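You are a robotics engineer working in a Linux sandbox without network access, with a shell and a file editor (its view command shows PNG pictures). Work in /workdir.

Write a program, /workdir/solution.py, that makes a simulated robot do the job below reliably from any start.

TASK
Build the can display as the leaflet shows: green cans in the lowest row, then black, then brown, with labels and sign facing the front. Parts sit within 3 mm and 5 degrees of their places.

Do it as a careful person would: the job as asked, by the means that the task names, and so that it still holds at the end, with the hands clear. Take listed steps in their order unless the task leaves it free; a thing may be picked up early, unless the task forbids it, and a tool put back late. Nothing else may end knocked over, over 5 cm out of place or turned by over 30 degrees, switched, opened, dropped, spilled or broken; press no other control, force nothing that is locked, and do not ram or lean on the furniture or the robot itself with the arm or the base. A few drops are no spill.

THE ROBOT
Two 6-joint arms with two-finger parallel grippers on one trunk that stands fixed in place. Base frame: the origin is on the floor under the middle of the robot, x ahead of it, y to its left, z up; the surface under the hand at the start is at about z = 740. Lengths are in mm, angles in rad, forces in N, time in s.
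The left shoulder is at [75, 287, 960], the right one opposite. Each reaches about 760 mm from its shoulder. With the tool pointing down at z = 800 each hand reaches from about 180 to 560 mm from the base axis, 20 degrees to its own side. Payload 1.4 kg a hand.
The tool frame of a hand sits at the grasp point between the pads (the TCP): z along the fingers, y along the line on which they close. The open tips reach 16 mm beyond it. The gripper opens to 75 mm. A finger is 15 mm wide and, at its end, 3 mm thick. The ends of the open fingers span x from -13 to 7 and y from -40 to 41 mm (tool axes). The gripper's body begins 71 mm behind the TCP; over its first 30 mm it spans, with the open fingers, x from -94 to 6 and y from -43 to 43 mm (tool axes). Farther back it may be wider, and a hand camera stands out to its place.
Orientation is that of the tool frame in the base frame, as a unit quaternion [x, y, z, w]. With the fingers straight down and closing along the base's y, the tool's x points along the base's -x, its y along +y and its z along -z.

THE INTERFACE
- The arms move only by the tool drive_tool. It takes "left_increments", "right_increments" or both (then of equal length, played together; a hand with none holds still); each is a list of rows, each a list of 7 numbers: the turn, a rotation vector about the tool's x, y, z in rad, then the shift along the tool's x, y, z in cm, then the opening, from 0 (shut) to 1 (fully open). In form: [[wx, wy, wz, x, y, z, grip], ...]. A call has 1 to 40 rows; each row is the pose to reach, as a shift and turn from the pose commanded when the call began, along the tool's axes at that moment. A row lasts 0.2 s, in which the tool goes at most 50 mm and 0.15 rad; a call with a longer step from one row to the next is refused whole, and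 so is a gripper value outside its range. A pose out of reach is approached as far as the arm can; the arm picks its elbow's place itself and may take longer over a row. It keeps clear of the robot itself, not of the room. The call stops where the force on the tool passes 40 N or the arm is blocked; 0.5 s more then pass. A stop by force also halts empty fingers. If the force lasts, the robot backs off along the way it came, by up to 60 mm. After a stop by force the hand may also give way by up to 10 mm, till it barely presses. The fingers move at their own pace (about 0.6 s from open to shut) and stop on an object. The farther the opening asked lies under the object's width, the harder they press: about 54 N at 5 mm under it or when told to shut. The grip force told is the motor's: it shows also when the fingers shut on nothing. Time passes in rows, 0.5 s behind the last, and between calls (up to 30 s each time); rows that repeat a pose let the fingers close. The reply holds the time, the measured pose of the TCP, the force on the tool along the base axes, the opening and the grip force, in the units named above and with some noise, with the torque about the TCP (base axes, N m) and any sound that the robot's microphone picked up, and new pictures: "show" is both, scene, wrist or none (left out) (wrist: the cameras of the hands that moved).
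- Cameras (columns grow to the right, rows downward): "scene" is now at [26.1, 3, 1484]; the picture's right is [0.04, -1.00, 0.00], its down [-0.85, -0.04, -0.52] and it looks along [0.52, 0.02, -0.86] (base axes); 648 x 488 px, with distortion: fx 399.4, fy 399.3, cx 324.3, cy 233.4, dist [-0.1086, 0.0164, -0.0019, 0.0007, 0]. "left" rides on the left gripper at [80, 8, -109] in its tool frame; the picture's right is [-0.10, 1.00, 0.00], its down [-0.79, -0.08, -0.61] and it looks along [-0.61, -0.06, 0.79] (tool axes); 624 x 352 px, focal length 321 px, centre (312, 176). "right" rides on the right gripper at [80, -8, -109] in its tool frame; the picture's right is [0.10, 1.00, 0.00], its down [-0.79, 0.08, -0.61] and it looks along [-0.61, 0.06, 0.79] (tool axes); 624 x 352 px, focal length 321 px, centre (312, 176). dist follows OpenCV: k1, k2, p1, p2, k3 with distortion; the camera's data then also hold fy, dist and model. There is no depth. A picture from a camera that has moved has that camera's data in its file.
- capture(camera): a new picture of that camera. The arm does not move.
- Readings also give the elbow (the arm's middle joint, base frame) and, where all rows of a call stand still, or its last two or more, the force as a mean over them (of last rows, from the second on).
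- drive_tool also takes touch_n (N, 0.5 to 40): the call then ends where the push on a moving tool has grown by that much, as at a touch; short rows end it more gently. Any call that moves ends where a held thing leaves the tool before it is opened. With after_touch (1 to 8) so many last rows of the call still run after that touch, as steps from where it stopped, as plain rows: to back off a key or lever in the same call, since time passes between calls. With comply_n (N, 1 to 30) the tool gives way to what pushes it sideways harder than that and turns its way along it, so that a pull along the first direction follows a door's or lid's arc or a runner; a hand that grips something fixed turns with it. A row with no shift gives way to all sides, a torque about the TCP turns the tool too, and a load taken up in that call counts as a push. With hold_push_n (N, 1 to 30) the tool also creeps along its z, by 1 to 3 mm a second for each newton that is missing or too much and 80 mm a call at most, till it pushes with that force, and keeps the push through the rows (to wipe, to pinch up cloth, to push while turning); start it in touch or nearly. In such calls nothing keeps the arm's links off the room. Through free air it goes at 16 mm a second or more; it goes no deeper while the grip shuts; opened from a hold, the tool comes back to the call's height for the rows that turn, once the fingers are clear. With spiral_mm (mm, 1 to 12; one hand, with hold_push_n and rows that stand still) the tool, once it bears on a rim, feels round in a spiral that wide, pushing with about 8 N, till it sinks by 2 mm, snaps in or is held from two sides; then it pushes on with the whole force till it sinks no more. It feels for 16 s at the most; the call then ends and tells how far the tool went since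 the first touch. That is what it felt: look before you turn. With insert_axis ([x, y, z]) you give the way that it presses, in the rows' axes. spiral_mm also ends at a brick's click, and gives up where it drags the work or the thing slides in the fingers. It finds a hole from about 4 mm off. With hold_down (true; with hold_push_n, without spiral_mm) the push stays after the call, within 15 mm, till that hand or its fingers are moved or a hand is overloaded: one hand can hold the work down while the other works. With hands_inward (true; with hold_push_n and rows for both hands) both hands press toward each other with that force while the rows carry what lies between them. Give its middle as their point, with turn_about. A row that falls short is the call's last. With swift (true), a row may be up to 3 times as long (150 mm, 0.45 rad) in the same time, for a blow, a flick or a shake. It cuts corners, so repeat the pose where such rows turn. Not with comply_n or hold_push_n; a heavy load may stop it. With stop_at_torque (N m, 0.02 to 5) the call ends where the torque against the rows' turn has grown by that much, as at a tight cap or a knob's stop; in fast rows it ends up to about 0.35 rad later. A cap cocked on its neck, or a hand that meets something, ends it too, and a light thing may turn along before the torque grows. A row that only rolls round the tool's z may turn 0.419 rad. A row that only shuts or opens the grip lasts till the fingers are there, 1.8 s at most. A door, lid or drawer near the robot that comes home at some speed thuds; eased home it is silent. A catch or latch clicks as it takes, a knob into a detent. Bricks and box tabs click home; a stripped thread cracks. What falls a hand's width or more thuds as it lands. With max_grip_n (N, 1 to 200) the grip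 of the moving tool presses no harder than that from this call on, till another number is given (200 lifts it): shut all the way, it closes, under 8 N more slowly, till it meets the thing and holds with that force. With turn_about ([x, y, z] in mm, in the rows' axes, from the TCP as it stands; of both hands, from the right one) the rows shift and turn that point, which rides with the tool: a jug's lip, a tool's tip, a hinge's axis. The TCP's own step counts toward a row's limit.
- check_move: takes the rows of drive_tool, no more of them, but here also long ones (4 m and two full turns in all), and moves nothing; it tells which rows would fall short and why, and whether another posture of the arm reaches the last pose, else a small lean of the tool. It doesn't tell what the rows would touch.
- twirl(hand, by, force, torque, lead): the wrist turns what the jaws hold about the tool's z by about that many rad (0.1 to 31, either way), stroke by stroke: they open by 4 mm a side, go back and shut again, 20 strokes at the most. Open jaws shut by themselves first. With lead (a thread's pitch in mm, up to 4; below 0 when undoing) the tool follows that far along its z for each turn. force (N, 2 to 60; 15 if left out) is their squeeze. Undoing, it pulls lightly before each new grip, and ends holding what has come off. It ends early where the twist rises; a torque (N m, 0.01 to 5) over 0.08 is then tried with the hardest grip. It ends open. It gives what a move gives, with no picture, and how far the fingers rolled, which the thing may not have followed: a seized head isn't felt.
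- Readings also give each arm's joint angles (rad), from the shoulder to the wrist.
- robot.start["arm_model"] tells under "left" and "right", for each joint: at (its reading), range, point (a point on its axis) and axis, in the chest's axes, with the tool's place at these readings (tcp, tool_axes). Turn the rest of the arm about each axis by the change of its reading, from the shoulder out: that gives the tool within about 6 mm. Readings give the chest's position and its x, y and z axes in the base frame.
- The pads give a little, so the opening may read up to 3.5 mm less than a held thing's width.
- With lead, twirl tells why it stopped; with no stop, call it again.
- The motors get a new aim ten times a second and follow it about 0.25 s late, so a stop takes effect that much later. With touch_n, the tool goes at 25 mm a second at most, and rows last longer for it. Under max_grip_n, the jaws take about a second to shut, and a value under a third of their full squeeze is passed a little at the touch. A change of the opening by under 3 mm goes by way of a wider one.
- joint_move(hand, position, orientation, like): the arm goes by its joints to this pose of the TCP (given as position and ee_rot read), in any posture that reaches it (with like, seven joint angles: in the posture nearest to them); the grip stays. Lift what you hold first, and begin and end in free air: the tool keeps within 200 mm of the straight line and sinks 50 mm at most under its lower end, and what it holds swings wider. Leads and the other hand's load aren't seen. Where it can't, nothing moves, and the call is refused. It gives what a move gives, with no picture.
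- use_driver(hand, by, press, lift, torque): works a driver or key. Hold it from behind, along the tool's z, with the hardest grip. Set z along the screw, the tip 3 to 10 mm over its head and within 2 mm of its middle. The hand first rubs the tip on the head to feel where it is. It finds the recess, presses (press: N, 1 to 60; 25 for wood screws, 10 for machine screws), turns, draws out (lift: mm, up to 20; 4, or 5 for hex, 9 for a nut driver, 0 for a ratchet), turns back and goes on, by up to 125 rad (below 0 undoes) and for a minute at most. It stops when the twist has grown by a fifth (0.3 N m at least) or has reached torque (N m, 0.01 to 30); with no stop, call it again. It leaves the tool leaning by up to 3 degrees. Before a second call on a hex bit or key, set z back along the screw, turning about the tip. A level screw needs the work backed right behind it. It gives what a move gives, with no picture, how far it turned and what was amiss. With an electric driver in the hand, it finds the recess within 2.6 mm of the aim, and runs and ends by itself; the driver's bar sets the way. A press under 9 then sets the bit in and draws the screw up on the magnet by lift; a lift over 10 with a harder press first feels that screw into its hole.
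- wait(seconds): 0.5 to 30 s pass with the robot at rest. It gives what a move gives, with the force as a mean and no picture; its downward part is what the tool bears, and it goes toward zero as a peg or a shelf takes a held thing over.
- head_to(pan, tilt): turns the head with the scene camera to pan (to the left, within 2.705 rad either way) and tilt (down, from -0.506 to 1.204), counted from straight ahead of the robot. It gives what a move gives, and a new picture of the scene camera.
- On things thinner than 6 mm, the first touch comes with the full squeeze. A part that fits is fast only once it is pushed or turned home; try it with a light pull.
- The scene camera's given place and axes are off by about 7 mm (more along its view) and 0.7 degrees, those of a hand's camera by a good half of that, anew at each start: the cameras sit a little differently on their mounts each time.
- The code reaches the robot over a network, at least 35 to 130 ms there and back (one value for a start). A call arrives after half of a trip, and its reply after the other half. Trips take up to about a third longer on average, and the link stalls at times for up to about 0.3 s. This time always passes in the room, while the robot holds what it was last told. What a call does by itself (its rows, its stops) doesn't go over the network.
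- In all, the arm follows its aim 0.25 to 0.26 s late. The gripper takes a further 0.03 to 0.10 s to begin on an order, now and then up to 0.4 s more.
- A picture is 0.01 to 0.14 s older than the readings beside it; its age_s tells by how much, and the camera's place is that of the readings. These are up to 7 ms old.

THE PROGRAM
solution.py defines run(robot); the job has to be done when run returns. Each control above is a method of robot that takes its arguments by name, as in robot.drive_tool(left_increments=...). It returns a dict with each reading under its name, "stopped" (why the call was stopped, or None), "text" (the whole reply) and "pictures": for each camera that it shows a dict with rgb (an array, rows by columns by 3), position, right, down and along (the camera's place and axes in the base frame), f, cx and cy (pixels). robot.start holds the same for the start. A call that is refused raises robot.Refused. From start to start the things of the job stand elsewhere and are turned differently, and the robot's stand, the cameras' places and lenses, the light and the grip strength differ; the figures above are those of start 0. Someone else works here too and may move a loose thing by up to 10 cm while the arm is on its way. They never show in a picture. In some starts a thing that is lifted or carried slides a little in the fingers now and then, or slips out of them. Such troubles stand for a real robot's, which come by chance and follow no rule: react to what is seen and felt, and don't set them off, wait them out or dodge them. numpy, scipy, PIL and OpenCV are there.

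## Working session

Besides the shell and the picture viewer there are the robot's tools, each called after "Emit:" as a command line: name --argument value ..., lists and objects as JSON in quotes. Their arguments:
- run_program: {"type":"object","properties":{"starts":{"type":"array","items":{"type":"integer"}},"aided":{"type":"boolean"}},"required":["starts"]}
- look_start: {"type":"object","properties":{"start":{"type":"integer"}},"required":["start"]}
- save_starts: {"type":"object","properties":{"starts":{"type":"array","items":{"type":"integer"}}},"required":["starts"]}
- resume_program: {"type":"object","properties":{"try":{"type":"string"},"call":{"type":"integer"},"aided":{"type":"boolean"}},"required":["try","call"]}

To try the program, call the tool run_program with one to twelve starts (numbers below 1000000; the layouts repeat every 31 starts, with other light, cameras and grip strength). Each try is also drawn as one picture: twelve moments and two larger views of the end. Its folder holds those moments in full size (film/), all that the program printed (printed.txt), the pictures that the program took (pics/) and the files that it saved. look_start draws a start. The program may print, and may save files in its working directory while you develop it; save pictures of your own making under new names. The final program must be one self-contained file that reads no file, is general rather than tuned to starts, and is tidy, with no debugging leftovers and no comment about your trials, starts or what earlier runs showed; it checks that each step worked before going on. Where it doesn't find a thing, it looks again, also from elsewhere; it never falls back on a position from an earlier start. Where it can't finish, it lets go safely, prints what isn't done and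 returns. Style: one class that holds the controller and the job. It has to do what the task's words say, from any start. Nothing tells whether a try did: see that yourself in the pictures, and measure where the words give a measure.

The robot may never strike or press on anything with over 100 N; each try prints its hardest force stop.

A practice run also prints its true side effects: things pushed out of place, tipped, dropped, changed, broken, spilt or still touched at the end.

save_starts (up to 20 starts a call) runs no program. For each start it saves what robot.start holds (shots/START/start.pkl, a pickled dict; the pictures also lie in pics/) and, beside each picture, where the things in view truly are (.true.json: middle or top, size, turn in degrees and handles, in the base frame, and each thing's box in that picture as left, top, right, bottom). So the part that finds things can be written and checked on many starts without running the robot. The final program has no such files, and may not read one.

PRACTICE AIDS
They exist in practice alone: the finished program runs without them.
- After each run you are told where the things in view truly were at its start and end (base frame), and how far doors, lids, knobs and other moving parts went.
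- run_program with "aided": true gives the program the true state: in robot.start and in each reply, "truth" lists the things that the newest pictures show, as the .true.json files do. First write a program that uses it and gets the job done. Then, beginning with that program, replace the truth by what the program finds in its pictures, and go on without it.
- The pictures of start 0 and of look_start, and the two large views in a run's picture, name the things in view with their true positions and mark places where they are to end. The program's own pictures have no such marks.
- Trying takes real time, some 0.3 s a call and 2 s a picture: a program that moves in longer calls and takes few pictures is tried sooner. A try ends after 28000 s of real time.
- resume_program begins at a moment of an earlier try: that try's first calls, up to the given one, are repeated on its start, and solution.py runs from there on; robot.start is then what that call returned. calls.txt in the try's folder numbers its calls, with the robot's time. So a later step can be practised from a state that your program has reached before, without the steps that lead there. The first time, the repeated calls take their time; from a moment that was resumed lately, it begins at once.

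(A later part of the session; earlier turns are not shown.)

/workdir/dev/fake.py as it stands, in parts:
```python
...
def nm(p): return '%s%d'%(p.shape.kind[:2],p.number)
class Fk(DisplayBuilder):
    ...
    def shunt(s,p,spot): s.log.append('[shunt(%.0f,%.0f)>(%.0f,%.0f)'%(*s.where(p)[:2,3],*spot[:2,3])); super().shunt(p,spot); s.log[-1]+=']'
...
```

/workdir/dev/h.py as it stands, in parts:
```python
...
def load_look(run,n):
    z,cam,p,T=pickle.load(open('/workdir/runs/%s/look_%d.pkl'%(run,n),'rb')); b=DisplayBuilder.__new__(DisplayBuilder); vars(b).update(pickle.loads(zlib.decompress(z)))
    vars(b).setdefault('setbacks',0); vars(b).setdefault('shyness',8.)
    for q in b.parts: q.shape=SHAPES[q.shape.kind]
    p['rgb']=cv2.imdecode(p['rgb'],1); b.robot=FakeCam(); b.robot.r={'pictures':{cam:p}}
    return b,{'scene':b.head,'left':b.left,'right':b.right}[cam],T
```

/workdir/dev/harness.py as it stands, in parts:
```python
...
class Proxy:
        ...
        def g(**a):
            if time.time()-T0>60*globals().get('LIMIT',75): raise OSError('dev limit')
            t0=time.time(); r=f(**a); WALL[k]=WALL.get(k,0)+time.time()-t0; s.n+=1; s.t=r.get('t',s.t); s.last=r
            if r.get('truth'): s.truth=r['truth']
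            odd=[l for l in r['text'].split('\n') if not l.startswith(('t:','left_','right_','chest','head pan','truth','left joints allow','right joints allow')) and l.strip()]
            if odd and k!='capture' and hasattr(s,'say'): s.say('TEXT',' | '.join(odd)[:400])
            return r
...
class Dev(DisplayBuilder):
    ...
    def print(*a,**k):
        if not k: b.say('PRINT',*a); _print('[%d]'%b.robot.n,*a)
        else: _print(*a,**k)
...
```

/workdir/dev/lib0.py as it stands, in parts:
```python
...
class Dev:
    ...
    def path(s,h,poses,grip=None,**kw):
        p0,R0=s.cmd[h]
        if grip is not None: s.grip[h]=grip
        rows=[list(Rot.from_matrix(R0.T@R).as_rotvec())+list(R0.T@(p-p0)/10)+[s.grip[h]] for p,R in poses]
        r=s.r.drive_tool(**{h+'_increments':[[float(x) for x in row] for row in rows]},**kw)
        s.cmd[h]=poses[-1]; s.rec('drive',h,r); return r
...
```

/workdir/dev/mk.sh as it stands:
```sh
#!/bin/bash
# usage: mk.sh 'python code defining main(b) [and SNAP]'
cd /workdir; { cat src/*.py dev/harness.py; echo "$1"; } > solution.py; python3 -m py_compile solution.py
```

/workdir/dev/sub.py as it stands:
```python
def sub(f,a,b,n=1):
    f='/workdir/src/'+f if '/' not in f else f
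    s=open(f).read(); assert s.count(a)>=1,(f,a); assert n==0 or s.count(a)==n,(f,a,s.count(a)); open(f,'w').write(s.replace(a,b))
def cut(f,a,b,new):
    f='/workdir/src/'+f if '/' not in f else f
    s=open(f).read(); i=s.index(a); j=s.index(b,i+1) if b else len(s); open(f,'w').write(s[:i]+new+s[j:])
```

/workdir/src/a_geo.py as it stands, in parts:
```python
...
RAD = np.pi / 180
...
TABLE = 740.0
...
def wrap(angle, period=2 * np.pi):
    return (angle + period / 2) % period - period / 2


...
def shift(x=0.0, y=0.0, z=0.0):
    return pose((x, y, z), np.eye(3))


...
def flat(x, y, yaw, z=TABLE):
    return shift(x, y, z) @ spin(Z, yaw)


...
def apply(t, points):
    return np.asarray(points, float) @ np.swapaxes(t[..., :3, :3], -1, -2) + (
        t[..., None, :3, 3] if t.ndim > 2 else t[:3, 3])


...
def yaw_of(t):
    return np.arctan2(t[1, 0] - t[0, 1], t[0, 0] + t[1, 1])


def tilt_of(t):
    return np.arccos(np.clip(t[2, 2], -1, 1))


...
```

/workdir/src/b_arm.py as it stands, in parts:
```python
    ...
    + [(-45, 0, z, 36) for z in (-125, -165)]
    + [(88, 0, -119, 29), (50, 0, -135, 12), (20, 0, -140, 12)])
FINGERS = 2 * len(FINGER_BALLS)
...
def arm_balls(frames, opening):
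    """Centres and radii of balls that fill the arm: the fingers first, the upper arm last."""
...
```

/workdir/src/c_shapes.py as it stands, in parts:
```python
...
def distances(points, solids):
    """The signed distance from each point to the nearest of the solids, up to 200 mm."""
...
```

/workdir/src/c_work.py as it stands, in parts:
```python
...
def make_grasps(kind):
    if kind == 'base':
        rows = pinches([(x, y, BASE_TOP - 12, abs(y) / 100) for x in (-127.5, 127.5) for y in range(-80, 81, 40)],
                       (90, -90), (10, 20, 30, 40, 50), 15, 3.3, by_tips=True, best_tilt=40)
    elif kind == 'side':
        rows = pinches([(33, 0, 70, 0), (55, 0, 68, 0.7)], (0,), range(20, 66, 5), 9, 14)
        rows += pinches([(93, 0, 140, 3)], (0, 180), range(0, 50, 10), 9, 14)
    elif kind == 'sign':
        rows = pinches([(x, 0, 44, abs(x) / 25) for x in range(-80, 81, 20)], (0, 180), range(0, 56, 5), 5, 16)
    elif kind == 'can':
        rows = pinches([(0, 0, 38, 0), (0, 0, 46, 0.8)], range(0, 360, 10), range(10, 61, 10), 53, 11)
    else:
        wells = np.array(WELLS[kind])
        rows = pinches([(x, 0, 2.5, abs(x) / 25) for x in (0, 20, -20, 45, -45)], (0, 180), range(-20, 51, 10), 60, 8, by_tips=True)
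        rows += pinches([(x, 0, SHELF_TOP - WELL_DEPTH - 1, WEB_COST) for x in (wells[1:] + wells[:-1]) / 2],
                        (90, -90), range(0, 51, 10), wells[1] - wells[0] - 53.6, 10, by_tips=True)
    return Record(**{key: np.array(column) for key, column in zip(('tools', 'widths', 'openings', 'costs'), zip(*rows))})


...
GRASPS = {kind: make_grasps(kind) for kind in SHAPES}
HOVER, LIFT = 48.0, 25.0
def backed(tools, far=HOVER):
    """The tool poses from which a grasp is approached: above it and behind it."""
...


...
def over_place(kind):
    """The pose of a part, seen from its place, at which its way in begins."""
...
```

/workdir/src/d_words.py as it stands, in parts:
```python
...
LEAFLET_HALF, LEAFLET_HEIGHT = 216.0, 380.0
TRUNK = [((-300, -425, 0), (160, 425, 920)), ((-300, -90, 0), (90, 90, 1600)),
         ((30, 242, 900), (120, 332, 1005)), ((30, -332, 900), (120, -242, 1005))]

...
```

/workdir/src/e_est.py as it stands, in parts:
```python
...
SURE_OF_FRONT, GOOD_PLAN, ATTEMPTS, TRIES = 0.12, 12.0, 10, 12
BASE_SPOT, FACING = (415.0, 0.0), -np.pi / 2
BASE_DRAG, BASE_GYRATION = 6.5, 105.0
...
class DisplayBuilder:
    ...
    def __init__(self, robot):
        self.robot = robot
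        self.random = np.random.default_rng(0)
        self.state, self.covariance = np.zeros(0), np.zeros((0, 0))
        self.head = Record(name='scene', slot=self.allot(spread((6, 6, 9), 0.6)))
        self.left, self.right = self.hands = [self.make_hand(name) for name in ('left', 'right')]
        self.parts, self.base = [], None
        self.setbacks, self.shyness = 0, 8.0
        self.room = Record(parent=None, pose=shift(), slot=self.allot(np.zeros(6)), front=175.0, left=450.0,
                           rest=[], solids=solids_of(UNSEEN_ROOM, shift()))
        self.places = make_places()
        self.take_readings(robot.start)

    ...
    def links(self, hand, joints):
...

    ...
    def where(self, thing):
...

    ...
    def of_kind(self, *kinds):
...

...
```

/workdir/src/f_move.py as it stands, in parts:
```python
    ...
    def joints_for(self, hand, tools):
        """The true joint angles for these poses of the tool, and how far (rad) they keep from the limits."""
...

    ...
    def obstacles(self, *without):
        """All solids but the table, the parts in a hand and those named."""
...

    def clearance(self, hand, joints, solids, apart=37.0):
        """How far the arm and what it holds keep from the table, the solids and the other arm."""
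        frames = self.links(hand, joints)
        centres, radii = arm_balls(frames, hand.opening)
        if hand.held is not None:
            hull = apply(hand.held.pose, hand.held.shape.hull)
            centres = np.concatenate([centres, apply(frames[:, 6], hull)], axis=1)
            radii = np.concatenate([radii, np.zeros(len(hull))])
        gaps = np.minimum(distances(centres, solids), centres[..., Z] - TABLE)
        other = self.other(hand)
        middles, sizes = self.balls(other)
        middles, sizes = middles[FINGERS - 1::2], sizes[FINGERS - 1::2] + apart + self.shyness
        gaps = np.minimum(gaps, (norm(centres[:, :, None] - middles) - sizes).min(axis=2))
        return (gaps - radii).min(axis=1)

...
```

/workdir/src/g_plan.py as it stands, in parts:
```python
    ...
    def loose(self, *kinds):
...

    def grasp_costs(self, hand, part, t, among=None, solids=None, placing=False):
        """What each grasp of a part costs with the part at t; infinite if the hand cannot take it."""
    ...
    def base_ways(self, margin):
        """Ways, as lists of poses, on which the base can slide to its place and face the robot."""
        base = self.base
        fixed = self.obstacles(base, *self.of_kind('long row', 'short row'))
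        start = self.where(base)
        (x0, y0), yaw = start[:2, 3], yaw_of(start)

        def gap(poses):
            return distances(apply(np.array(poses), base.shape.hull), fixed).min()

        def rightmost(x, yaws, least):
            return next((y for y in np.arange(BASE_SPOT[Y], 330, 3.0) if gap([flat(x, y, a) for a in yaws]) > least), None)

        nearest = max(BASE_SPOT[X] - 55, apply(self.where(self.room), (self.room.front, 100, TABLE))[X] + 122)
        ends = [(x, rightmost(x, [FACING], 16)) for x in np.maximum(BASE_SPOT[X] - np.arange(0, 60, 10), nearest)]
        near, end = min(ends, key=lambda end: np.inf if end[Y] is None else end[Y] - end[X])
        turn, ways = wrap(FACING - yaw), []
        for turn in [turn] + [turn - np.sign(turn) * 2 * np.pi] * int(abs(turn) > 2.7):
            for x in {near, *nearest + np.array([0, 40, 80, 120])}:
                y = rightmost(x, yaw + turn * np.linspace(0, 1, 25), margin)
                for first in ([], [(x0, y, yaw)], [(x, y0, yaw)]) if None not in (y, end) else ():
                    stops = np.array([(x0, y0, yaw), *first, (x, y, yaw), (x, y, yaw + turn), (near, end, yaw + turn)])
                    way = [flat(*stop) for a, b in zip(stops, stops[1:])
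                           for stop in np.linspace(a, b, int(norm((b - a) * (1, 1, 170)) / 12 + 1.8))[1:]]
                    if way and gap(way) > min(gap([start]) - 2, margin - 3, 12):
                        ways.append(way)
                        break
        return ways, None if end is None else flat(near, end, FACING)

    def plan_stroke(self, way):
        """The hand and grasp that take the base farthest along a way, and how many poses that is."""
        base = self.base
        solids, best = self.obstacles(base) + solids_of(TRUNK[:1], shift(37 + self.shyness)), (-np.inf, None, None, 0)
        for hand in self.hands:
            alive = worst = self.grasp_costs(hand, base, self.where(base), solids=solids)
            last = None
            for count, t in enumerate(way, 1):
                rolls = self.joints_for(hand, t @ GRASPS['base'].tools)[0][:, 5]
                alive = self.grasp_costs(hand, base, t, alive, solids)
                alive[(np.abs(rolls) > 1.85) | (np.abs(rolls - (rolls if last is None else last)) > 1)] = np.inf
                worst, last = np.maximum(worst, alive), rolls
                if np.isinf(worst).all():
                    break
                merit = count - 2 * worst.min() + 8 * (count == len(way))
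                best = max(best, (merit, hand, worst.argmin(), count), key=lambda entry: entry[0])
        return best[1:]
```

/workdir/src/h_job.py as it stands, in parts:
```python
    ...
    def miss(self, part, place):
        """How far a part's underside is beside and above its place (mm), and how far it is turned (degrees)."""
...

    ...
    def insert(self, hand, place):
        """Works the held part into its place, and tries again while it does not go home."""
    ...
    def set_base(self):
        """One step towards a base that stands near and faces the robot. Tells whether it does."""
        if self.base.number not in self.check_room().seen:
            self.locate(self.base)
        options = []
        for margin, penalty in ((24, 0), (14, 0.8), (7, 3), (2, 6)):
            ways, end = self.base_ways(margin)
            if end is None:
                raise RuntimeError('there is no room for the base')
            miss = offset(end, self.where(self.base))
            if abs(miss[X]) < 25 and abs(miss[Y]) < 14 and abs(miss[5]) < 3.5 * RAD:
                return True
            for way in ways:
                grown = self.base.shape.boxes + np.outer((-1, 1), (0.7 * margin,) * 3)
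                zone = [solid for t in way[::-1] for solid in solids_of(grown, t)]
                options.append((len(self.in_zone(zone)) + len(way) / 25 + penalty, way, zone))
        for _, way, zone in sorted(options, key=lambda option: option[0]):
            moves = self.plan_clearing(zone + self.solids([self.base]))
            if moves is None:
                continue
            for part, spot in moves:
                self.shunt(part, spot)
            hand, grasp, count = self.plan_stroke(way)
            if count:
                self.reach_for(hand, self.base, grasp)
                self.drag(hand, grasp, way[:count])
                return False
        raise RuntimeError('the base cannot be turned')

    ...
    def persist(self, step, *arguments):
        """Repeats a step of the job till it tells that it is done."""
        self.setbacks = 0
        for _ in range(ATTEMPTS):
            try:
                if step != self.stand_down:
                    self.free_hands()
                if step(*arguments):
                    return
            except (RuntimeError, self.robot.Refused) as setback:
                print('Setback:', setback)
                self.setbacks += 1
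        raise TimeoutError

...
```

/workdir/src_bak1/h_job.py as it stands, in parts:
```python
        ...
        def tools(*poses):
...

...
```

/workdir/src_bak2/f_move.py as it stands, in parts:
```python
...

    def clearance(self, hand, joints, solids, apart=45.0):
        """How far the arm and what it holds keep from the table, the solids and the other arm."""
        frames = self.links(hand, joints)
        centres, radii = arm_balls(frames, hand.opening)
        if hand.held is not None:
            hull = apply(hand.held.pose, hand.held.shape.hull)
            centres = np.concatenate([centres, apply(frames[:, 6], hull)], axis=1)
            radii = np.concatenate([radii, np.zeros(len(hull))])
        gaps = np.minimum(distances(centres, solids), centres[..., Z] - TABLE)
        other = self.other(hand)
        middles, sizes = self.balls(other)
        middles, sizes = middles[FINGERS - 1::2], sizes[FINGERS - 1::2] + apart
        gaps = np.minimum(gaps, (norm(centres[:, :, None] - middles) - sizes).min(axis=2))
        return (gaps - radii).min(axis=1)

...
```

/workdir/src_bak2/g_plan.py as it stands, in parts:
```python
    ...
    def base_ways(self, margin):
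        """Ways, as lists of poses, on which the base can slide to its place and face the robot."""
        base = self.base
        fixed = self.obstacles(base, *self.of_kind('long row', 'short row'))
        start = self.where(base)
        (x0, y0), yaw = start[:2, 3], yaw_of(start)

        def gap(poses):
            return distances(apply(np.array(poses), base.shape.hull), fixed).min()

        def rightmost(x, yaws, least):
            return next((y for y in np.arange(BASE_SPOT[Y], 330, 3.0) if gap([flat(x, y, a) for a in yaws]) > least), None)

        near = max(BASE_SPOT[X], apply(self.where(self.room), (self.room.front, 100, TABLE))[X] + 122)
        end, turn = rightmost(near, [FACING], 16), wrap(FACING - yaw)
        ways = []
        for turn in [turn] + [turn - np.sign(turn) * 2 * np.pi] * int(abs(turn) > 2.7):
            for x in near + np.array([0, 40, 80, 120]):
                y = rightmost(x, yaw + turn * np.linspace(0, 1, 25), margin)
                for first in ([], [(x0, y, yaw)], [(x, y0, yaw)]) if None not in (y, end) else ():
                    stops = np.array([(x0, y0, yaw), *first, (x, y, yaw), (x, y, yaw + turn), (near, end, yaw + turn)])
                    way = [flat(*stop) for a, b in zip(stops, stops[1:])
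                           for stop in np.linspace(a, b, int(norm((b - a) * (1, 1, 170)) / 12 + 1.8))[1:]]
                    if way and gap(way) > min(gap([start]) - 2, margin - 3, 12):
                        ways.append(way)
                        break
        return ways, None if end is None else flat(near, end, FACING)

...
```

View /workdir/dev/a.png

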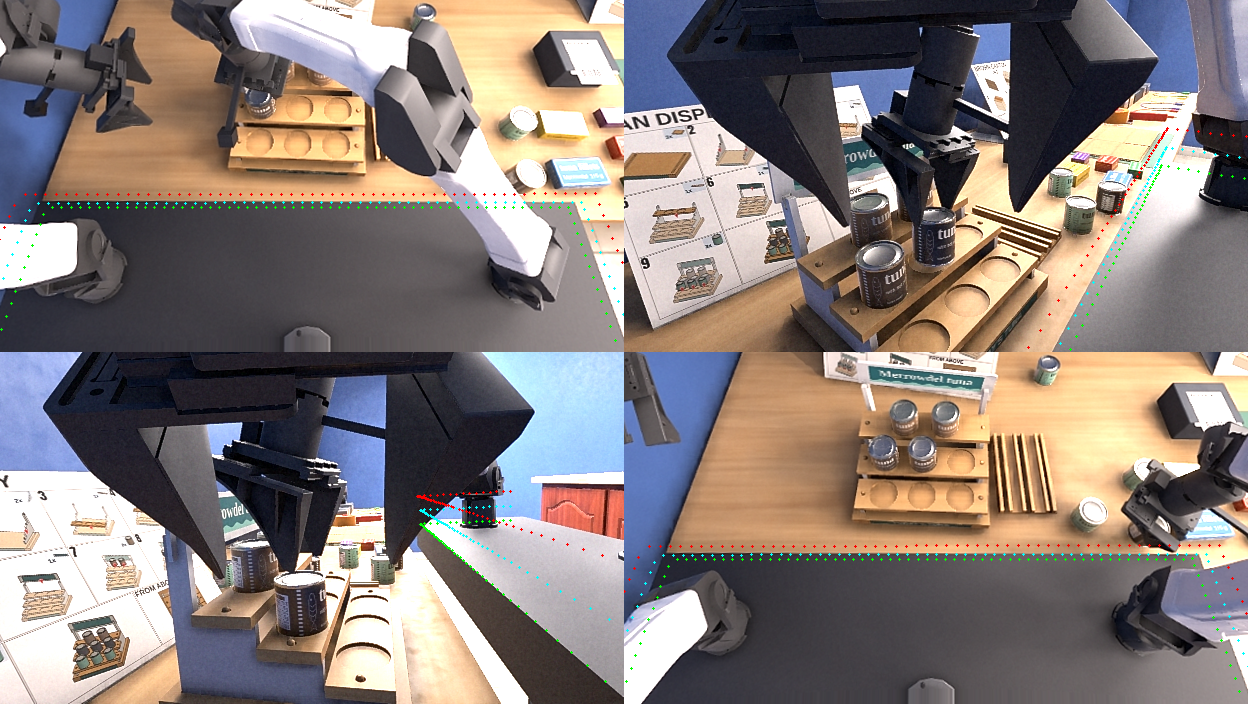

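```bash
cd /workdir; cat > /tmp/e3.py <<'EOF'
import sys; sys.path.insert(0,'/workdir/dev')
from sub import *
sub('d_words.py',"(160, 425, 920)","(178, 425, 858)")
sub('d_words.py',"((30, 242, 900), (120, 332, 1005)), ((30, -332, 900), (120, -242, 1005))","((30, 242, 850), (120, 332, 1005)), ((30, -332, 850), (120, -242, 1005))")
sub('e_est.py',"(415.0, 0.0)","(366.0, 0.0)")
sub('e_est.py',"self.setbacks, self.shyness = 0, 8.0","self.setbacks, self.shyness = 0, 0.0")
sub('f_move.py',"apart=37.0","apart=45.0",2)
sub('f_move.py',"77.0)","85.0)")
sub('g_plan.py',"shift(37 + self.shyness)","shift(27 + self.shyness)")
cut('g_plan.py',"        nearest = max(BASE_SPOT","        for turn in [turn]","""        near = max(BASE_SPOT[X], apply(self.where(self.room), (self.room.front, 100, TABLE))[X] + 122)
        end, turn = rightmost(near, [FACING], 16), wrap(FACING - yaw)
        ways = []
""")
sub('g_plan.py',"for x in {near, *nearest + np.array([0, 40, 80, 120])}:","for x in near + np.array([0, 40, 80, 120]):")
sub('h_job.py',"abs(miss[Y]) < 14","abs(miss[Y]) < 17")
sub('h_job.py',"        self.setbacks = 0\n","        self.setbacks, self.shyness = 0, 0.0\n")
EOF
python3 /tmp/e3.py; sed -i "s/setdefault('shyness',8.)/setdefault('shyness',0.)/" dev/h.py dev/harness.py; timeout 570 dev/fk.sh; cat /tmp/f0.txt /tmp/f1.txt | sort -n | sed 's/ | / /g; s/\[shunt([0-9,-]*)>([0-9,-]*) /[/g; s/:[a-z][a-z][0-9]*\/[0-9-]*\$/ /g' | cut -c1-250
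```

```text
0 OK 36s cpu, 413 s, 103 looks: [L 2] L:ba0/30 drag(370,27,-90) R 5 R 4 L 2 L 2 [L 12] L 2 R 6 R 4 R 4 R 5 R 7 [R 4] R 4 R 3 R 6 R 8
1 OK 27s cpu, 316 s, 71 looks: R 5 R 4 L 2 L 2 L 3 R 6 R 4 R 5 R 3 R 6 R 7 R 3 R 3 R 12
2 OK 38s cpu, 438 s, 110 looks: [L 1] [L 2] [L 12] L:ba0/40 drag(366,0,-90) R 5 R 4 L 2 L 2 L 5 R 5 R 5 R 5 R 3 R 6 R 9 R 3 [R 2] R 4 [R 2] R 3
3 OK 42s cpu, 456 s, 115 looks: [L 1] [L 1] [L 13] L:ba0/30 drag(366,129,-90) L 5 R 4 L 2 L 2 [L 7] L 2 R 8 R 6 R 4 R 6 R 6 R 9 [R 3] L 4 R 3 [R 2] R 3
4 OK 43s cpu, 367 s, 86 looks: L:ba0/30 drag(372,78,-90) L 5 R 4 L 2 L 2 L 2 R 8 R 6 R 5 R 4 R 4 R 5 R 3 R 5 [R 6] R 3
5 OK 47s cpu, 422 s, 106 looks: [L 3] [L 2] L:ba0/30 drag(378,90,-90) L 5 R 4 L 2 L 2 L 5 R 8 [R 3] R 5 R 4 R 6 R 5 R 8 R 3 R 5 [R 3] R 3
6 OK 38s cpu, 380 s, 88 looks: L:ba0/30 drag(366,27,-90) R 5 R 4 L 2 L 2 [L 12] L 2 R 6 R 5 R 5 R 3 R 6 R 6 R 6 R 6 [R 5] R 3
7 FAIL  10s cpu, 81 s, 32 looks: L:ba0/30 drag(366,0,-90) R 5 R 4 L 2 !no long row is within reach!
8 OK 37s cpu, 382 s, 96 looks: [L 1] R:ba0/40 drag(412,10,-90) R:ba0/30 drag(378,0,-90) R 5 R 4 L 2 L 2 L 7 R 6 R 5 R 7 R 3 R 5 R 5 R 3 R 4 R 5
9 OK 47s cpu, 424 s, 107 looks: [L 1] [L 3] R:ba0/30 drag(448,138,-42) L:ba0/30 drag(368,87,-90) L 5 R 4 L 2 L 2 L 6 R 7 R 7 R 5 R 6 R 7 [R 8] R 4 R 4 R 5 R 4
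10 OK 43s cpu, 411 s, 108 looks: [L 2] [L 1] L:ba0/20 drag(393,70,-90) L:ba0/30 drag(366,36,-90) L 5 R 4 L 2 L 2 [L 12] L 2 R 7 R 4 R 5 R 4 R 7 R 8 R 3 R 4 R 7
11 OK 31s cpu, 371 s, 81 looks: R 5 R 4 L 2 L 2 L 6 R 7 R 5 R 6 R 4 R 5 [R 4] R 4 R 3 R 6 [R 1] R 6
12 OK 59s cpu, 413 s, 107 looks: [L 2] R:ba0/30 drag(366,57,177) L:ba0/40 drag(366,21,-90) R 5 R 4 L 2 L 2 L 4 R 7 R 5 R 5 R 3 R 5 [R 4] R 4 R 4 R 6 R 9
13 OK 53s cpu, 456 s, 116 looks: [L 1] [L 15] [L 2] R:ba0/40 drag(406,30,177) L:ba0/30 drag(366,0,-90) R 5 R 4 L 2 L 9 L 2 R 5 R 4 R 5 R 3 R 5 R 8 R 3 R 11 [R 4] R 3
14 OK 38s cpu, 395 s, 95 looks: L:ba0/30 drag(422,78,-90) L 6 R 4 L 2 L 3 [L 12] L 3 R 9 [R 3] R 6 R 4 R 10 R 7 R 7 R 3 R 3 [R 6] R 3
15 OK 40s cpu, 379 s, 88 looks: L:ba0/30 drag(378,30,-90) R 5 R 4 L 2 L 2 [L 12] L 2 R 7 R 5 R 5 R 4 R 12 [R 8] R 6 R 3 R 4 R 4
16 OK 40s cpu, 409 s, 106 looks: [L 1] [L 1] L:ba0/30 drag(403,7,176) L:ba0/40 drag(380,0,-90) R 5 R 4 L 2 L 2 L 10 R 6 R 5 R 6 R 3 R 5 R 7 R 4 R 4 [R 3] R 3
17 OK 40s cpu, 382 s, 96 looks: [L 1] [L 1] L:ba0/20 drag(366,99,-90) L 5 R 4 L 2 L 2 L 2 R 9 R 5 R 6 R 7 R 7 R 7 R 3 R 3 R 5
18 FAIL  46s cpu, 205 s, 68 looks: [!a long row cannot be moved aside! [!a long row cannot be moved aside! [L 5] [L 2] [L 5] L:ba0/30 drag(366,87,-90) L 9 R 8 L 2 L 4 L 2 !no sign is within reach!
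19 OK 40s cpu, 408 s, 94 looks: L:ba0/30 drag(366,0,-90) R 5 R 4 L 2 [L 13] L 2 L 3 R 5 R 5 R 5 R 3 R 4 R 8 R 3 [R 3] R 4 [R 4] R 3
20 OK 36s cpu, 386 s, 95 looks: [L 1] [L 2] L:ba0/30 drag(366,0,-90) R 5 R 4 L 2 L 2 L 2 R 5 R 5 R 6 R 3 R 5 R 6 R 3 R 3 R 4
21 OK 45s cpu, 401 s, 101 looks: [L 1] [L 2] L:ba0/10 drag(366,96,-90) L 5 R 4 L 2 L 3 L 5 R 8 R 5 R 4 R 5 R 6 R 5 R 3 R 6 [R 3] R 3
22 OK 35s cpu, 427 s, 106 looks: [L 2] [L 1] R:ba0/40 drag(378,0,-90) R 5 R 4 L 2 L 2 [L 14] L 3 R 6 R 5 R 6 R 3 R 8 [R 9] R 5 R 5 R 6 R 8
23 OK 35s cpu, 367 s, 89 looks: L:ba0/30 drag(375,0,-90) R 5 R 4 L 2 L 2 [L 12] L 3 R 6 R 5 R 6 R 4 R 5 R 6 R 3 R 4 [R 2] R 3
24 FAIL  35s cpu, 320 s, 81 looks: L 5 R 4 L 2 L 3 L 2 R 8 R 4 R 5 R 3 R 5 R 7 R 3 [R 5] R 3 !no can is within reach!
25 OK 32s cpu, 399 s, 98 looks: [L 2] [L 1] R:ba0/40 drag(382,0,-90) R 5 R 4 L 2 L 2 L 3 R 7 R 4 R 6 R 3 R 5 R 7 R 3 R 3 [R 6] R 3
26 OK 40s cpu, 367 s, 84 looks: [L 1] L:ba0/30 drag(380,0,-90) R 5 R 4 L 2 L 2 L 3 R 6 R 5 R 7 R 3 R 5 R 8 R 3 R 3 R 11
27 OK 51s cpu, 437 s, 117 looks: [L 1] [L 2] [L 8] L:ba0/20 drag(406,129,-54) L:ba0/30 drag(366,75,-90) L 5 R 4 L 2 L 6 L 2 R 7 R 5 R 7 R 5 R 6 R 8 R 3 R 6 [R 4] R 3
```

```bash
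cd /workdir; pkill -f fake.py; cat > /tmp/t.py <<'EOF'
import sys; sys.argv=['x']; __name__='m'; exec(open('/workdir/dev/fake.py').read())
def why(b,h,p,t,placing=False):
    G=GRASPS[p.shape.kind]; tools=t@G.tools; P=[tools,backed(tools),shift(z=LIFT)@tools if not placing else t@over_place(p.shape.kind)@G.tools]
    J,l=b.joints_for(h,np.array(P)); l=l.min(0); C,R=arm_balls(b.links(h,J),G.openings); S=b.obstacles(p); D=np.array([(distances(C,[s])-R) for s in S]); g=D.min(axis=(0,1,3))
    m=np.minimum(l*60,g); 
    for i in np.argsort(-m)[:4]:
        k=np.unravel_index(D[:,:,i].argmin(),D[:,:,i].shape); print('   ',h.name,i,G.tools[i][:3,3],'tilt %.0f lee %.2f gap %.1f'%(180-tilt_of(G.tools[i])/RAD,l[i],g[i]),'solid',S[k[0]][0][:3,3].round(),'pose',k[1],'ball',k[2])
for n,kind in ((7,'long row'),(24,'can'),(18,'sign')):
    b=Fk(n); print(n)
    for p in b.of_kind(kind):
        c=[b.grasp_costs(h,p,b.where(p)).min() for h in b.hands]; print(nm(p),b.where(p)[:3,3],'%.0f'%(yaw_of(b.where(p))/RAD),c)
        if min(c)>9 or kind=='sign': why(b,b.left if 'row' in kind else b.right,p,b.where(p))
b.base.pose=flat(366,87,FACING)
for pl in b.places[:5]:
    p=b.loose(pl.kind)[0]; p.pose=b.where(b.base)@pl.pose; p.place=pl
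pl=b.places[5]; p=b.loose('sign')[0]; goal=b.where(b.base)@pl.pose
for h in b.hands:
  A=[b.grasp_costs(h,p,b.where(p)).reshape(9,2,12),b.grasp_costs(h,p,goal,placing=True).reshape(9,2,12)]
  print(h.name); print('\n'.join(' | '.join(''.join('%2.0f'%min(v,99) if np.isfinite(v) else ' .' for v in r) for a in A for r in a[i]) for i in range(9)))
EOF
OMP_NUM_THREADS=1 python3 /tmp/t.py | cut -c1-170
```

```text
7
lo3 [234. 312. 740.] -89 [np.float64(inf), np.float64(inf)]
    left 48 [45.    0.   18.95] tilt 20 lee 0.49 gap -2.4 solid [-61.   0. 429.] pose 0 ball 33
    left 49 [45.    0.   18.72] tilt 10 lee 0.39 gap -2.5 solid [-61.   0. 429.] pose 2 ball 33
    left 50 [45.  0. 18.] tilt 0 lee 0.32 gap -2.7 solid [-61.   0. 429.] pose 2 ball 33
    left 16 [20.    0.   18.95] tilt 20 lee 0.42 gap -2.8 solid [-61.   0. 429.] pose 0 ball 33
lo7 [353. 324. 740.] -90 [np.float64(0.6243653265383876), np.float64(inf)]
24
ca4 [ 216. -353.  740.] -119 [np.float64(inf), np.float64(inf)]
    right 300 [ 0.  0. 46.] tilt 10 lee 0.26 gap 0.9 solid [-61.   0. 429.] pose 0 ball 54
    right 294 [ 0.  0. 46.] tilt 10 lee 0.26 gap 0.9 solid [-61.   0. 429.] pose 0 ball 54
    right 306 [ 0.  0. 46.] tilt 10 lee 0.26 gap -4.3 solid [-61.   0. 429.] pose 0 ball 15
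    right 288 [ 0.  0. 46.] tilt 10 lee 0.26 gap -6.1 solid [  75. -287.  928.] pose 0 ball 54
ca5 [ 338. -437.  740.] -65 [np.float64(inf), np.float64(0.7164946321349832)]
ca6 [ 632. -259.  740.] -105 [np.float64(inf), np.float64(4.257346348932845)]
ca8 [ 235. -471.  740.] -60 [np.float64(inf), np.float64(1.5119272067267517)]
ca9 [ 450. -341.  740.] -29 [np.float64(inf), np.float64(1.1124839939810525)]
ca10 [ 587. -392.  740.] -111 [np.float64(inf), np.float64(0.9447581184002063)]
ca12 [ 323. -342.  740.] -42 [np.float64(inf), np.float64(0.7965315626364882)]
ca13 [ 454. -439.  740.] -154 [np.float64(inf), np.float64(0.7213600129179935)]
18
si14 [ 321. -176.  748.] -177 [np.float64(6.655977938345761), np.float64(3.3797680345042114)]
    right 204 [80.  0. 44.] tilt 0 lee 0.62 gap 16.5 solid [ 350. -129.  777.] pose 0 ball 14
    right 205 [80.  0. 44.] tilt 5 lee 0.54 gap 15.9 solid [-61.   0. 429.] pose 0 ball 54
    right 181 [60.  0. 44.] tilt 5 lee 0.62 gap 15.2 solid [ 350. -129.  777.] pose 0 ball 11
    right 180 [60.  0. 44.] tilt 0 lee 0.70 gap 15.0 solid [ 350. -129.  777.] pose 0 ball 11
left
 . . . . . . . . . . . . |  . . . . . . . . . . . . |  . . . . 6 5 5 6 6 6 6 7 |  . . . . . . . . . . . .
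 . . . . . . . . . . . . |  . . . . . . . . . . . . |  . . . . 5 4 4 4 5 5 5 6 |  . . . . . . . . . . . .
 . . . . . . . . . . . . |  . . . . . . 5 . . . . . |  . . . . 4 4 4 4 4 4 5 5 |  . . . . . . . . . . . .
 . . . . . . . . . . . . |  . . . . . . . . . . . . |  . . . . . 3 3 4 5 5 5 6 |  . . . . . . . . . . . .
 . . . . . . . . . . . . |  . . . . . . . . . . . . |  . . . . . 2 3 . . . . . |  . . . . . . . . . . . .
 7 . . . . . . . . . . . |  . . . . . . . . . . . . |  . . . . . 3 4 . . . . . |  . . . . . . . . . . . .
 . . . . . . . . . . . . |  . . . . . . . . . . . . |  . . . . . 4 4 . . . . . |  . . . . . . . . . . . .
 . . . . . . . . . . . . |  . . 9 . . . . . . . . . |  . . . . . . 5 . . . . . |  . . . . . . . . . . . .
 . . . . . . . . . . . . |  . .13 . . . . . . . . . |  . . . . . . 6 . . . . . |  . . . . . . . . . . . .
right
 . . . . . . . . . . . . |  4 4 5 5 5 5 6 . . . . . |  . . . . . . . . . . . . |  . . . . . . . . . . . .
 . . . . . . . . . . . . |  4 4 4 4 4 4 5 . . . . . |  . . . . . . . . . . . . |  . . . . . . . . . . . .
 . . . . . . . . . . . . |  3 3 3 3 3 3 4 . . . . . |  . . . . . . . . . . . . |  . . . . . . . . . . . .
 . . . . . . . . . . . . |  2 2 2 2 3 . . . . . . . |  . . . . . . . . . . . . |  . . . . . . . . . . . .
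 . . . . . . . . . . . . |  1 1 1 3 . . . . . . . . |  . . . . . . . . . . . . |  . . . . . . . . . . . .
 . . . . . . . . . . . . |  2 2 4 . . . . . . . . . |  . . . . . . . . . . . . |  . . . . . . . . 4 5 5 5
 . . . . . . . . . . . . |  3 3 6 . . . . . . . . . |  . . . . . . . . . . . . |  . . . . . . . 4 4 4 4 5
 . . . . . . . . . . . . |  4 4 7 . . . . . . . . . |  . . . . . . . . . . . . |  . . . . . . . 4 4 5 5 6
 . . . . . . . . . . . . |  4 5 8 . . . . . . . . . |  . . . . . . . . . . . . |  . . . . . . 5 5 5 6 6 6
```

```bash
cd /workdir; cat > /tmp/e3.py <<'EOF'
import sys; sys.path.insert(0,'/workdir/dev')
from sub import *
sub('d_words.py',"(178, 425, 858)","(172, 425, 853)")
sub('b_arm.py',"(88, 0, -119, 29)","(87, 0, -117, 25)")
sub('g_plan.py',"shift(27 + self.shyness)","shift(33 + self.shyness)")
sub('c_work.py',"range(0, 360, 10), range(10, 61, 10)","range(0, 360, 10), range(0, 61, 10)")
sub('c_work.py',"(90, -90), range(0, 51, 10), wells","(90, -90), range(-10, 51, 10), wells")
EOF
python3 /tmp/e3.py; cat > dev/fs.sh <<'EOF'
sort -n | sed 's/ | / /g; s/\[shunt([0-9,-]*)>([0-9,-]*) /[/g; s/:[a-z][a-z][0-9]*\/[0-9-]*\$/ /g; s/[0-9]*s cpu.*looks://' | cut -c1-250
EOF
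export OMP_NUM_THREADS=1; (python3 dev/fake.py 14 7 24 29 & python3 dev/fake.py 14 18 28 30; wait) | bash dev/fs.sh
```

```text
7 OK  L:ba0/30 drag(366,0,-90) R 5 R 4 L 2 L 9 L 2 R 5 R 4 R 5 R 3 R 5 [R 4] R 5 R 3 R 4 R 7
18 OK  [L 6] [L 2] [L 9] L:ba0/30 drag(366,87,-90) L 5 R 4 L 3 L 5 L 2 [R 3] R 9 R 5 R 4 R 4 R 4 [R 3] R 8 R 3 R 7 R 7
24 OK  L 5 R 4 L 2 L 2 L 2 R 6 R 4 R 5 R 3 R 5 R 6 R 3 [R 5] R 3 [R 9] R 8
28 OK  [L 1] [L 12] L:ba0/30 drag(408,192,-34) L:ba0/30 drag(368,138,-90) L 5 R 4 L 2 L 3 [L 14] L 2 R 8 R 8 R 5 R 7 R 8 R 6 L 8 R 4 R 6
29 OK  L:ba0/30 drag(366,75,-90) L 5 R 4 L 2 L 2 L 6 R 7 R 7 R 7 R 5 R 5 R 6 R 3 R 4 R 4
30 OK  [L 1] L:ba0/30 drag(372,33,-90) R 5 R 4 L 2 L 2 [L 12] L 2 R 6 R 4 R 4 R 4 R 7 R 12 R 3 R 4 [R 3] R 3
```

```bash
cd /workdir; dev/mk.sh "ATTEMPTS=6; TRIES=8; LIMIT=45
def main(b): b.build()"; cat > dev/end.py <<'EOF'
# end.py RUN : true final errors from the newest truth of each look
import sys,glob,pickle,numpy as np
for d in sorted(glob.glob('/workdir/runs/%s*'%sys.argv[1])):
    F=sorted(glob.glob(d+'/look_*.pkl'),key=lambda f:int(f.split('_')[-1][:-4]))
    L=open(d+'/log.txt').read(); print(d.split('/')[-1],[l.split('] ')[0]+']'+l.split('INSPECTED')[1] for l in L.split('\n') if 'INSPECTED' in l])
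EOF
```

```text
(no output)
```

Emit:
run_program --starts '[2,6,18,24]' --aided true

```text
start 2: the program ran to its end; ended at 1450 s after 788 calls; force stops 0; side effects: none; picture: runs/031_start2/film.png
truly, at the start (base frame, mm): display base middle [366.0, -1.0, 752.0], turned -170.0 degrees; stepped side middle [444.0, -183.0, 835.0], turned 3.0 degrees; stepped side middle [446.0, -228.0, 835.0], turned 3.0 degrees; three-well shelf middle [308.0, 307.0, 746.0], turned 102.0 degrees; slim sweet corn tuna can middle [275.0, -335.0, 768.0], turned -123.0 degrees; slim sweet corn tuna can middle [388.0, -437.0, 768.0], turned -65.0 degrees; slim sweet corn tuna can middle [655.0, -300.0, 768.0], turned -11.0 degrees; three-well shelf middle [434.0, 315.0, 746.0], turned -82.0 degrees; slim hot pepper tuna can middle [277.0, -455.0, 768.0], turned -32.0 degrees; slim hot pepper tuna can middle [510.0, -351.0, 768.0], turned -10.0 degrees; slim hot pepper tuna can middle [594.0, -456.0, 768.0], turned -132.0 degrees; two-well shelf middle [595.0, 251.0, 746.0], turned -91.0 degrees; slim sweet pepper tuna can middle [366.0, -354.0, 768.0], turned -28.0 degrees; slim sweet pepper tuna can middle [474.0, -448.0, 768.0], turned -122.0 degrees; header sign middle [449.0, -273.0, 778.0], turned -177.0 degrees; tuna fillet tin middle [290.0, -580.0, 753.0], turned -87.0 degrees
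truly, at the end (base frame, mm): display base middle [366.0, 4.0, 752.0], turned -92.0 degrees; stepped side middle [369.0, 119.0, 838.0], turned -2.0 degrees; stepped side middle [363.0, -111.0, 838.0], turned -2.0 degrees; three-well shelf middle [291.0, 6.0, 785.0], turned -91.0 degrees; slim sweet corn tuna can middle [290.0, 5.0, 814.0], turned -92.0 degrees; slim sweet corn tuna can middle [292.0, 82.0, 814.0], turned -92.0 degrees; slim sweet corn tuna can middle [289.0, -68.0, 814.0], turned -92.0 degrees; three-well shelf middle [353.0, 4.0, 815.0], turned 88.0 degrees; slim hot pepper tuna can middle [350.0, -71.0, 844.0], turned -92.0 degrees; slim hot pepper tuna can middle [354.0, 5.0, 844.0], turned -93.0 degrees; slim hot pepper tuna can middle [355.0, 79.0, 844.0], turned -91.0 degrees; two-well shelf middle [416.0, 3.0, 845.0], turned 88.0 degrees; slim sweet pepper tuna can middle [416.0, -38.0, 874.0], turned -92.0 degrees; slim sweet pepper tuna can middle [416.0, 42.0, 874.0], turned -93.0 degrees; header sign middle [459.0, 1.0, 932.0], turned -92.0 degrees; tuna fillet tin middle [290.0, -580.0, 753.0], turned -87.0 degrees
[379] Setback: a can was not as it had been
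[514] Setback: the black can 2 of the middle row did not go in
[788] The display is built.
wall 2453 cpu 208 {'drive_tool': 1807, 'head_to': 3, 'capture': 434} calls 788 t 1449.9 placed 14

start 6: the program ran to its end; ended at 1176 s after 625 calls; force stops 0; side effects: none; picture: runs/031_start6/film.png
truly, at the start (base frame, mm): display base middle [378.0, 50.0, 752.0], turned -85.0 degrees; stepped side middle [435.0, -140.0, 835.0], turned 0.0 degrees; stepped side middle [435.0, -185.0, 835.0], turned 0.0 degrees; three-well shelf middle [299.0, 351.0, 746.0], turned 95.0 degrees; slim sweet corn tuna can middle [305.0, -305.0, 768.0], turned -125.0 degrees; slim sweet corn tuna can middle [390.0, -424.0, 768.0], turned -83.0 degrees; slim sweet corn tuna can middle [657.0, -297.0, 768.0], turned -25.0 degrees; three-well shelf middle [452.0, 340.0, 746.0], turned -91.0 degrees; slim hot pepper tuna can middle [305.0, -401.0, 768.0], turned -56.0 degrees; slim hot pepper tuna can middle [487.0, -309.0, 768.0], turned -15.0 degrees; slim hot pepper tuna can middle [654.0, -382.0, 768.0], turned -110.0 degrees; two-well shelf middle [650.0, 352.0, 746.0], turned -86.0 degrees; slim sweet pepper tuna can middle [388.0, -305.0, 768.0], turned -45.0 degrees; slim sweet pepper tuna can middle [512.0, -387.0, 768.0], turned -126.0 degrees; header sign middle [435.0, -230.0, 778.0], turned -180.0 degrees; tuna fillet tin middle [290.0, -530.0, 753.0], turned -87.0 degrees
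truly, at the end (base frame, mm): display base middle [363.0, 13.0, 752.0], turned -91.0 degrees; stepped side middle [366.0, 128.0, 838.0], turned -1.0 degrees; stepped side middle [361.0, -102.0, 838.0], turned -1.0 degrees; three-well shelf middle [288.0, 14.0, 785.0], turned -91.0 degrees; slim sweet corn tuna can middle [291.0, 88.0, 814.0], turned -91.0 degrees; slim sweet corn tuna can middle [288.0, 13.0, 814.0], turned -89.0 degrees; slim sweet corn tuna can middle [287.0, -62.0, 814.0], turned -90.0 degrees; three-well shelf middle [351.0, 13.0, 815.0], turned 89.0 degrees; slim hot pepper tuna can middle [350.0, -63.0, 844.0], turned -91.0 degrees; slim hot pepper tuna can middle [353.0, 88.0, 844.0], turned -91.0 degrees; slim hot pepper tuna can middle [352.0, 14.0, 844.0], turned -91.0 degrees; two-well shelf middle [413.0, 11.0, 845.0], turned -91.0 degrees; slim sweet pepper tuna can middle [411.0, -29.0, 874.0], turned -91.0 degrees; slim sweet pepper tuna can middle [413.0, 51.0, 874.0], turned -92.0 degrees; header sign middle [456.0, 11.0, 932.0], turned -91.0 degrees; tuna fillet tin middle [290.0, -530.0, 753.0], turned -87.0 degrees
[43] Setback: the fingers shut to 0 mm, not on the base
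[55] Setback: the fingers shut to 0 mm, not on the base
[453] Setback: the right arm stopped: stopped in row 10 (right hand): the held thing left the tool; the commanded pose is now the measured one
[453] Setback: a part slipped out of the right hand
[625] The display is built.
wall 1773 cpu 169 {'drive_tool': 1292, 'head_to': 3, 'capture': 305} calls 625 t 1176.1 placed 14

start 18: the program ran to its end; ended at 309 s after 146 calls; force stops 0; side effects: none; picture: runs/031_start18/film.png
truly, at the start (base frame, mm): display base middle [320.0, 77.0, 752.0], turned 179.0 degrees; stepped side middle [317.0, -86.0, 835.0], turned 3.0 degrees; stepped side middle [319.0, -131.0, 835.0], turned 3.0 degrees; three-well shelf middle [247.0, 347.0, 746.0], turned -69.0 degrees; slim sweet corn tuna can middle [244.0, -247.0, 768.0], turned -119.0 degrees; slim sweet corn tuna can middle [338.0, -337.0, 768.0], turned -65.0 degrees; slim sweet corn tuna can middle [626.0, -241.0, 768.0], turned -20.0 degrees; three-well shelf middle [401.0, 356.0, 746.0], turned -83.0 degrees; slim hot pepper tuna can middle [224.0, -364.0, 768.0], turned -39.0 degrees; slim hot pepper tuna can middle [502.0, -157.0, 768.0], turned -10.0 degrees; slim hot pepper tuna can middle [537.0, -284.0, 768.0], turned -118.0 degrees; two-well shelf middle [543.0, 333.0, 746.0], turned 103.0 degrees; slim sweet pepper tuna can middle [343.0, -249.0, 768.0], turned -33.0 degrees; slim sweet pepper tuna can middle [425.0, -271.0, 768.0], turned -102.0 degrees; header sign middle [321.0, -176.0, 778.0], turned -177.0 degrees; panel rest middle [319.0, -131.0, 750.0], turned -87.0 degrees
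truly, at the end (base frame, mm): display base middle [438.0, 156.0, 752.0], turned -176.0 degrees; stepped side middle [317.0, -86.0, 835.0], turned 3.0 degrees; stepped side middle [319.0, -131.0, 835.0], turned 3.0 degrees; three-well shelf middle [273.0, 433.0, 746.0], turned -108.0 degrees; slim sweet corn tuna can middle [244.0, -247.0, 768.0], turned -119.0 degrees; slim sweet corn tuna can middle [338.0, -337.0, 768.0], turned -65.0 degrees; slim sweet corn tuna can middle [626.0, -241.0, 768.0], turned -20.0 degrees; three-well shelf middle [638.0, 508.0, 746.0], turned 176.0 degrees; slim hot pepper tuna can middle [224.0, -364.0, 768.0], turned -39.0 degrees; slim hot pepper tuna can middle [502.0, -157.0, 768.0], turned -10.0 degrees; slim hot pepper tuna can middle [537.0, -284.0, 768.0], turned -118.0 degrees; two-well shelf middle [504.0, 370.0, 746.0], turned 143.0 degrees; slim sweet pepper tuna can middle [343.0, -249.0, 768.0], turned -33.0 degrees; slim sweet pepper tuna can middle [425.0, -271.0, 768.0], turned -102.0 degrees; header sign middle [321.0, -176.0, 778.0], turned -177.0 degrees; tuna fillet tin middle [240.0, -480.0, 753.0], turned -87.0 degrees
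[29] Setback: a long row was not as it had been
[89] Setback: the fingers shut to 0 mm, not on the base
[101] Setback: the fingers shut to 0 mm, not on the base
[115] Setback: the fingers shut to 0 mm, not on the base
[127] Setback: the fingers shut to 0 mm, not on the base
[146] Not done: left side, right side, lowest shelf, middle shelf, top shelf, sign, brown can 1 of the top row, brown can 2 of the top row, black can 1 of the middle row, black can 2 of the middle row, black can 3 of the middle row, green can 1 of the lowest row, green can 2 of the lowest row, green can 3 of the lowest row
wall 452 cpu 69 {'drive_tool': 300, 'head_to': 3, 'capture': 73} calls 146 t 309.2 placed 0

start 24: the program ran to its end; ended at 1144 s after 578 calls; force stops 0; side effects: none; picture: runs/031_start24/film.png
truly, at the start (base frame, mm): display base middle [367.0, 7.0, 752.0], turned -92.0 degrees; stepped side middle [349.0, -173.0, 835.0], turned -7.0 degrees; stepped side middle [344.0, -218.0, 835.0], turned -7.0 degrees; three-well shelf middle [250.0, 292.0, 746.0], turned -74.0 degrees; slim sweet corn tuna can middle [216.0, -353.0, 768.0], turned -119.0 degrees; slim sweet corn tuna can middle [338.0, -437.0, 768.0], turned -65.0 degrees; slim sweet corn tuna can middle [632.0, -259.0, 768.0], turned -105.0 degrees; three-well shelf middle [361.0, 314.0, 746.0], turned -89.0 degrees; slim hot pepper tuna can middle [235.0, -471.0, 768.0], turned -60.0 degrees; slim hot pepper tuna can middle [450.0, -341.0, 768.0], turned -29.0 degrees; slim hot pepper tuna can middle [587.0, -392.0, 768.0], turned -111.0 degrees; two-well shelf middle [472.0, 309.0, 746.0], turned -97.0 degrees; slim sweet pepper tuna can middle [323.0, -342.0, 768.0], turned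 -42.0 degrees; slim sweet pepper tuna can middle [454.0, -439.0, 768.0], turned -154.0 degrees; header sign middle [339.0, -263.0, 778.0], turned 173.0 degrees; panel rest middle [344.0, -218.0, 750.0], turned -97.0 degrees
truly, at the end (base frame, mm): display base middle [367.0, 7.0, 752.0], turned -92.0 degrees; stepped side middle [370.0, 122.0, 838.0], turned -2.0 degrees; stepped side middle [364.0, -108.0, 838.0], turned -2.0 degrees; three-well shelf middle [355.0, 7.0, 815.0], turned -92.0 degrees; slim sweet corn tuna can middle [291.0, -67.0, 814.0], turned -93.0 degrees; slim sweet corn tuna can middle [294.0, 82.0, 814.0], turned -89.0 degrees; slim sweet corn tuna can middle [292.0, 9.0, 814.0], turned -93.0 degrees; three-well shelf middle [292.0, 8.0, 785.0], turned -91.0 degrees; slim hot pepper tuna can middle [353.0, -67.0, 844.0], turned -92.0 degrees; slim hot pepper tuna can middle [355.0, 8.0, 844.0], turned -92.0 degrees; slim hot pepper tuna can middle [356.0, 83.0, 844.0], turned -92.0 degrees; two-well shelf middle [416.0, 5.0, 845.0], turned 89.0 degrees; slim sweet pepper tuna can middle [415.0, -34.0, 874.0], turned -92.0 degrees; slim sweet pepper tuna can middle [416.0, 44.0, 874.0], turned -92.0 degrees; header sign middle [459.0, 4.0, 932.0], turned -92.0 degrees; panel rest middle [344.0, -218.0, 750.0], turned -96.0 degrees
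[468] Setback: the right arm fell short
[572] Setback: no side is within reach
[573] Setback: no side is within reach
[574] Setback: no side is within reach
[575] Setback: no side is within reach
[576] Setback: no side is within reach
[577] Setback: no side is within reach
[578] Not done: left side, green can 3 of the lowest row
wall 1730 cpu 166 {'drive_tool': 1249, 'head_to': 3, 'capture': 307, 'joint_move': 1} calls 578 t 1144.4 placed 12
```

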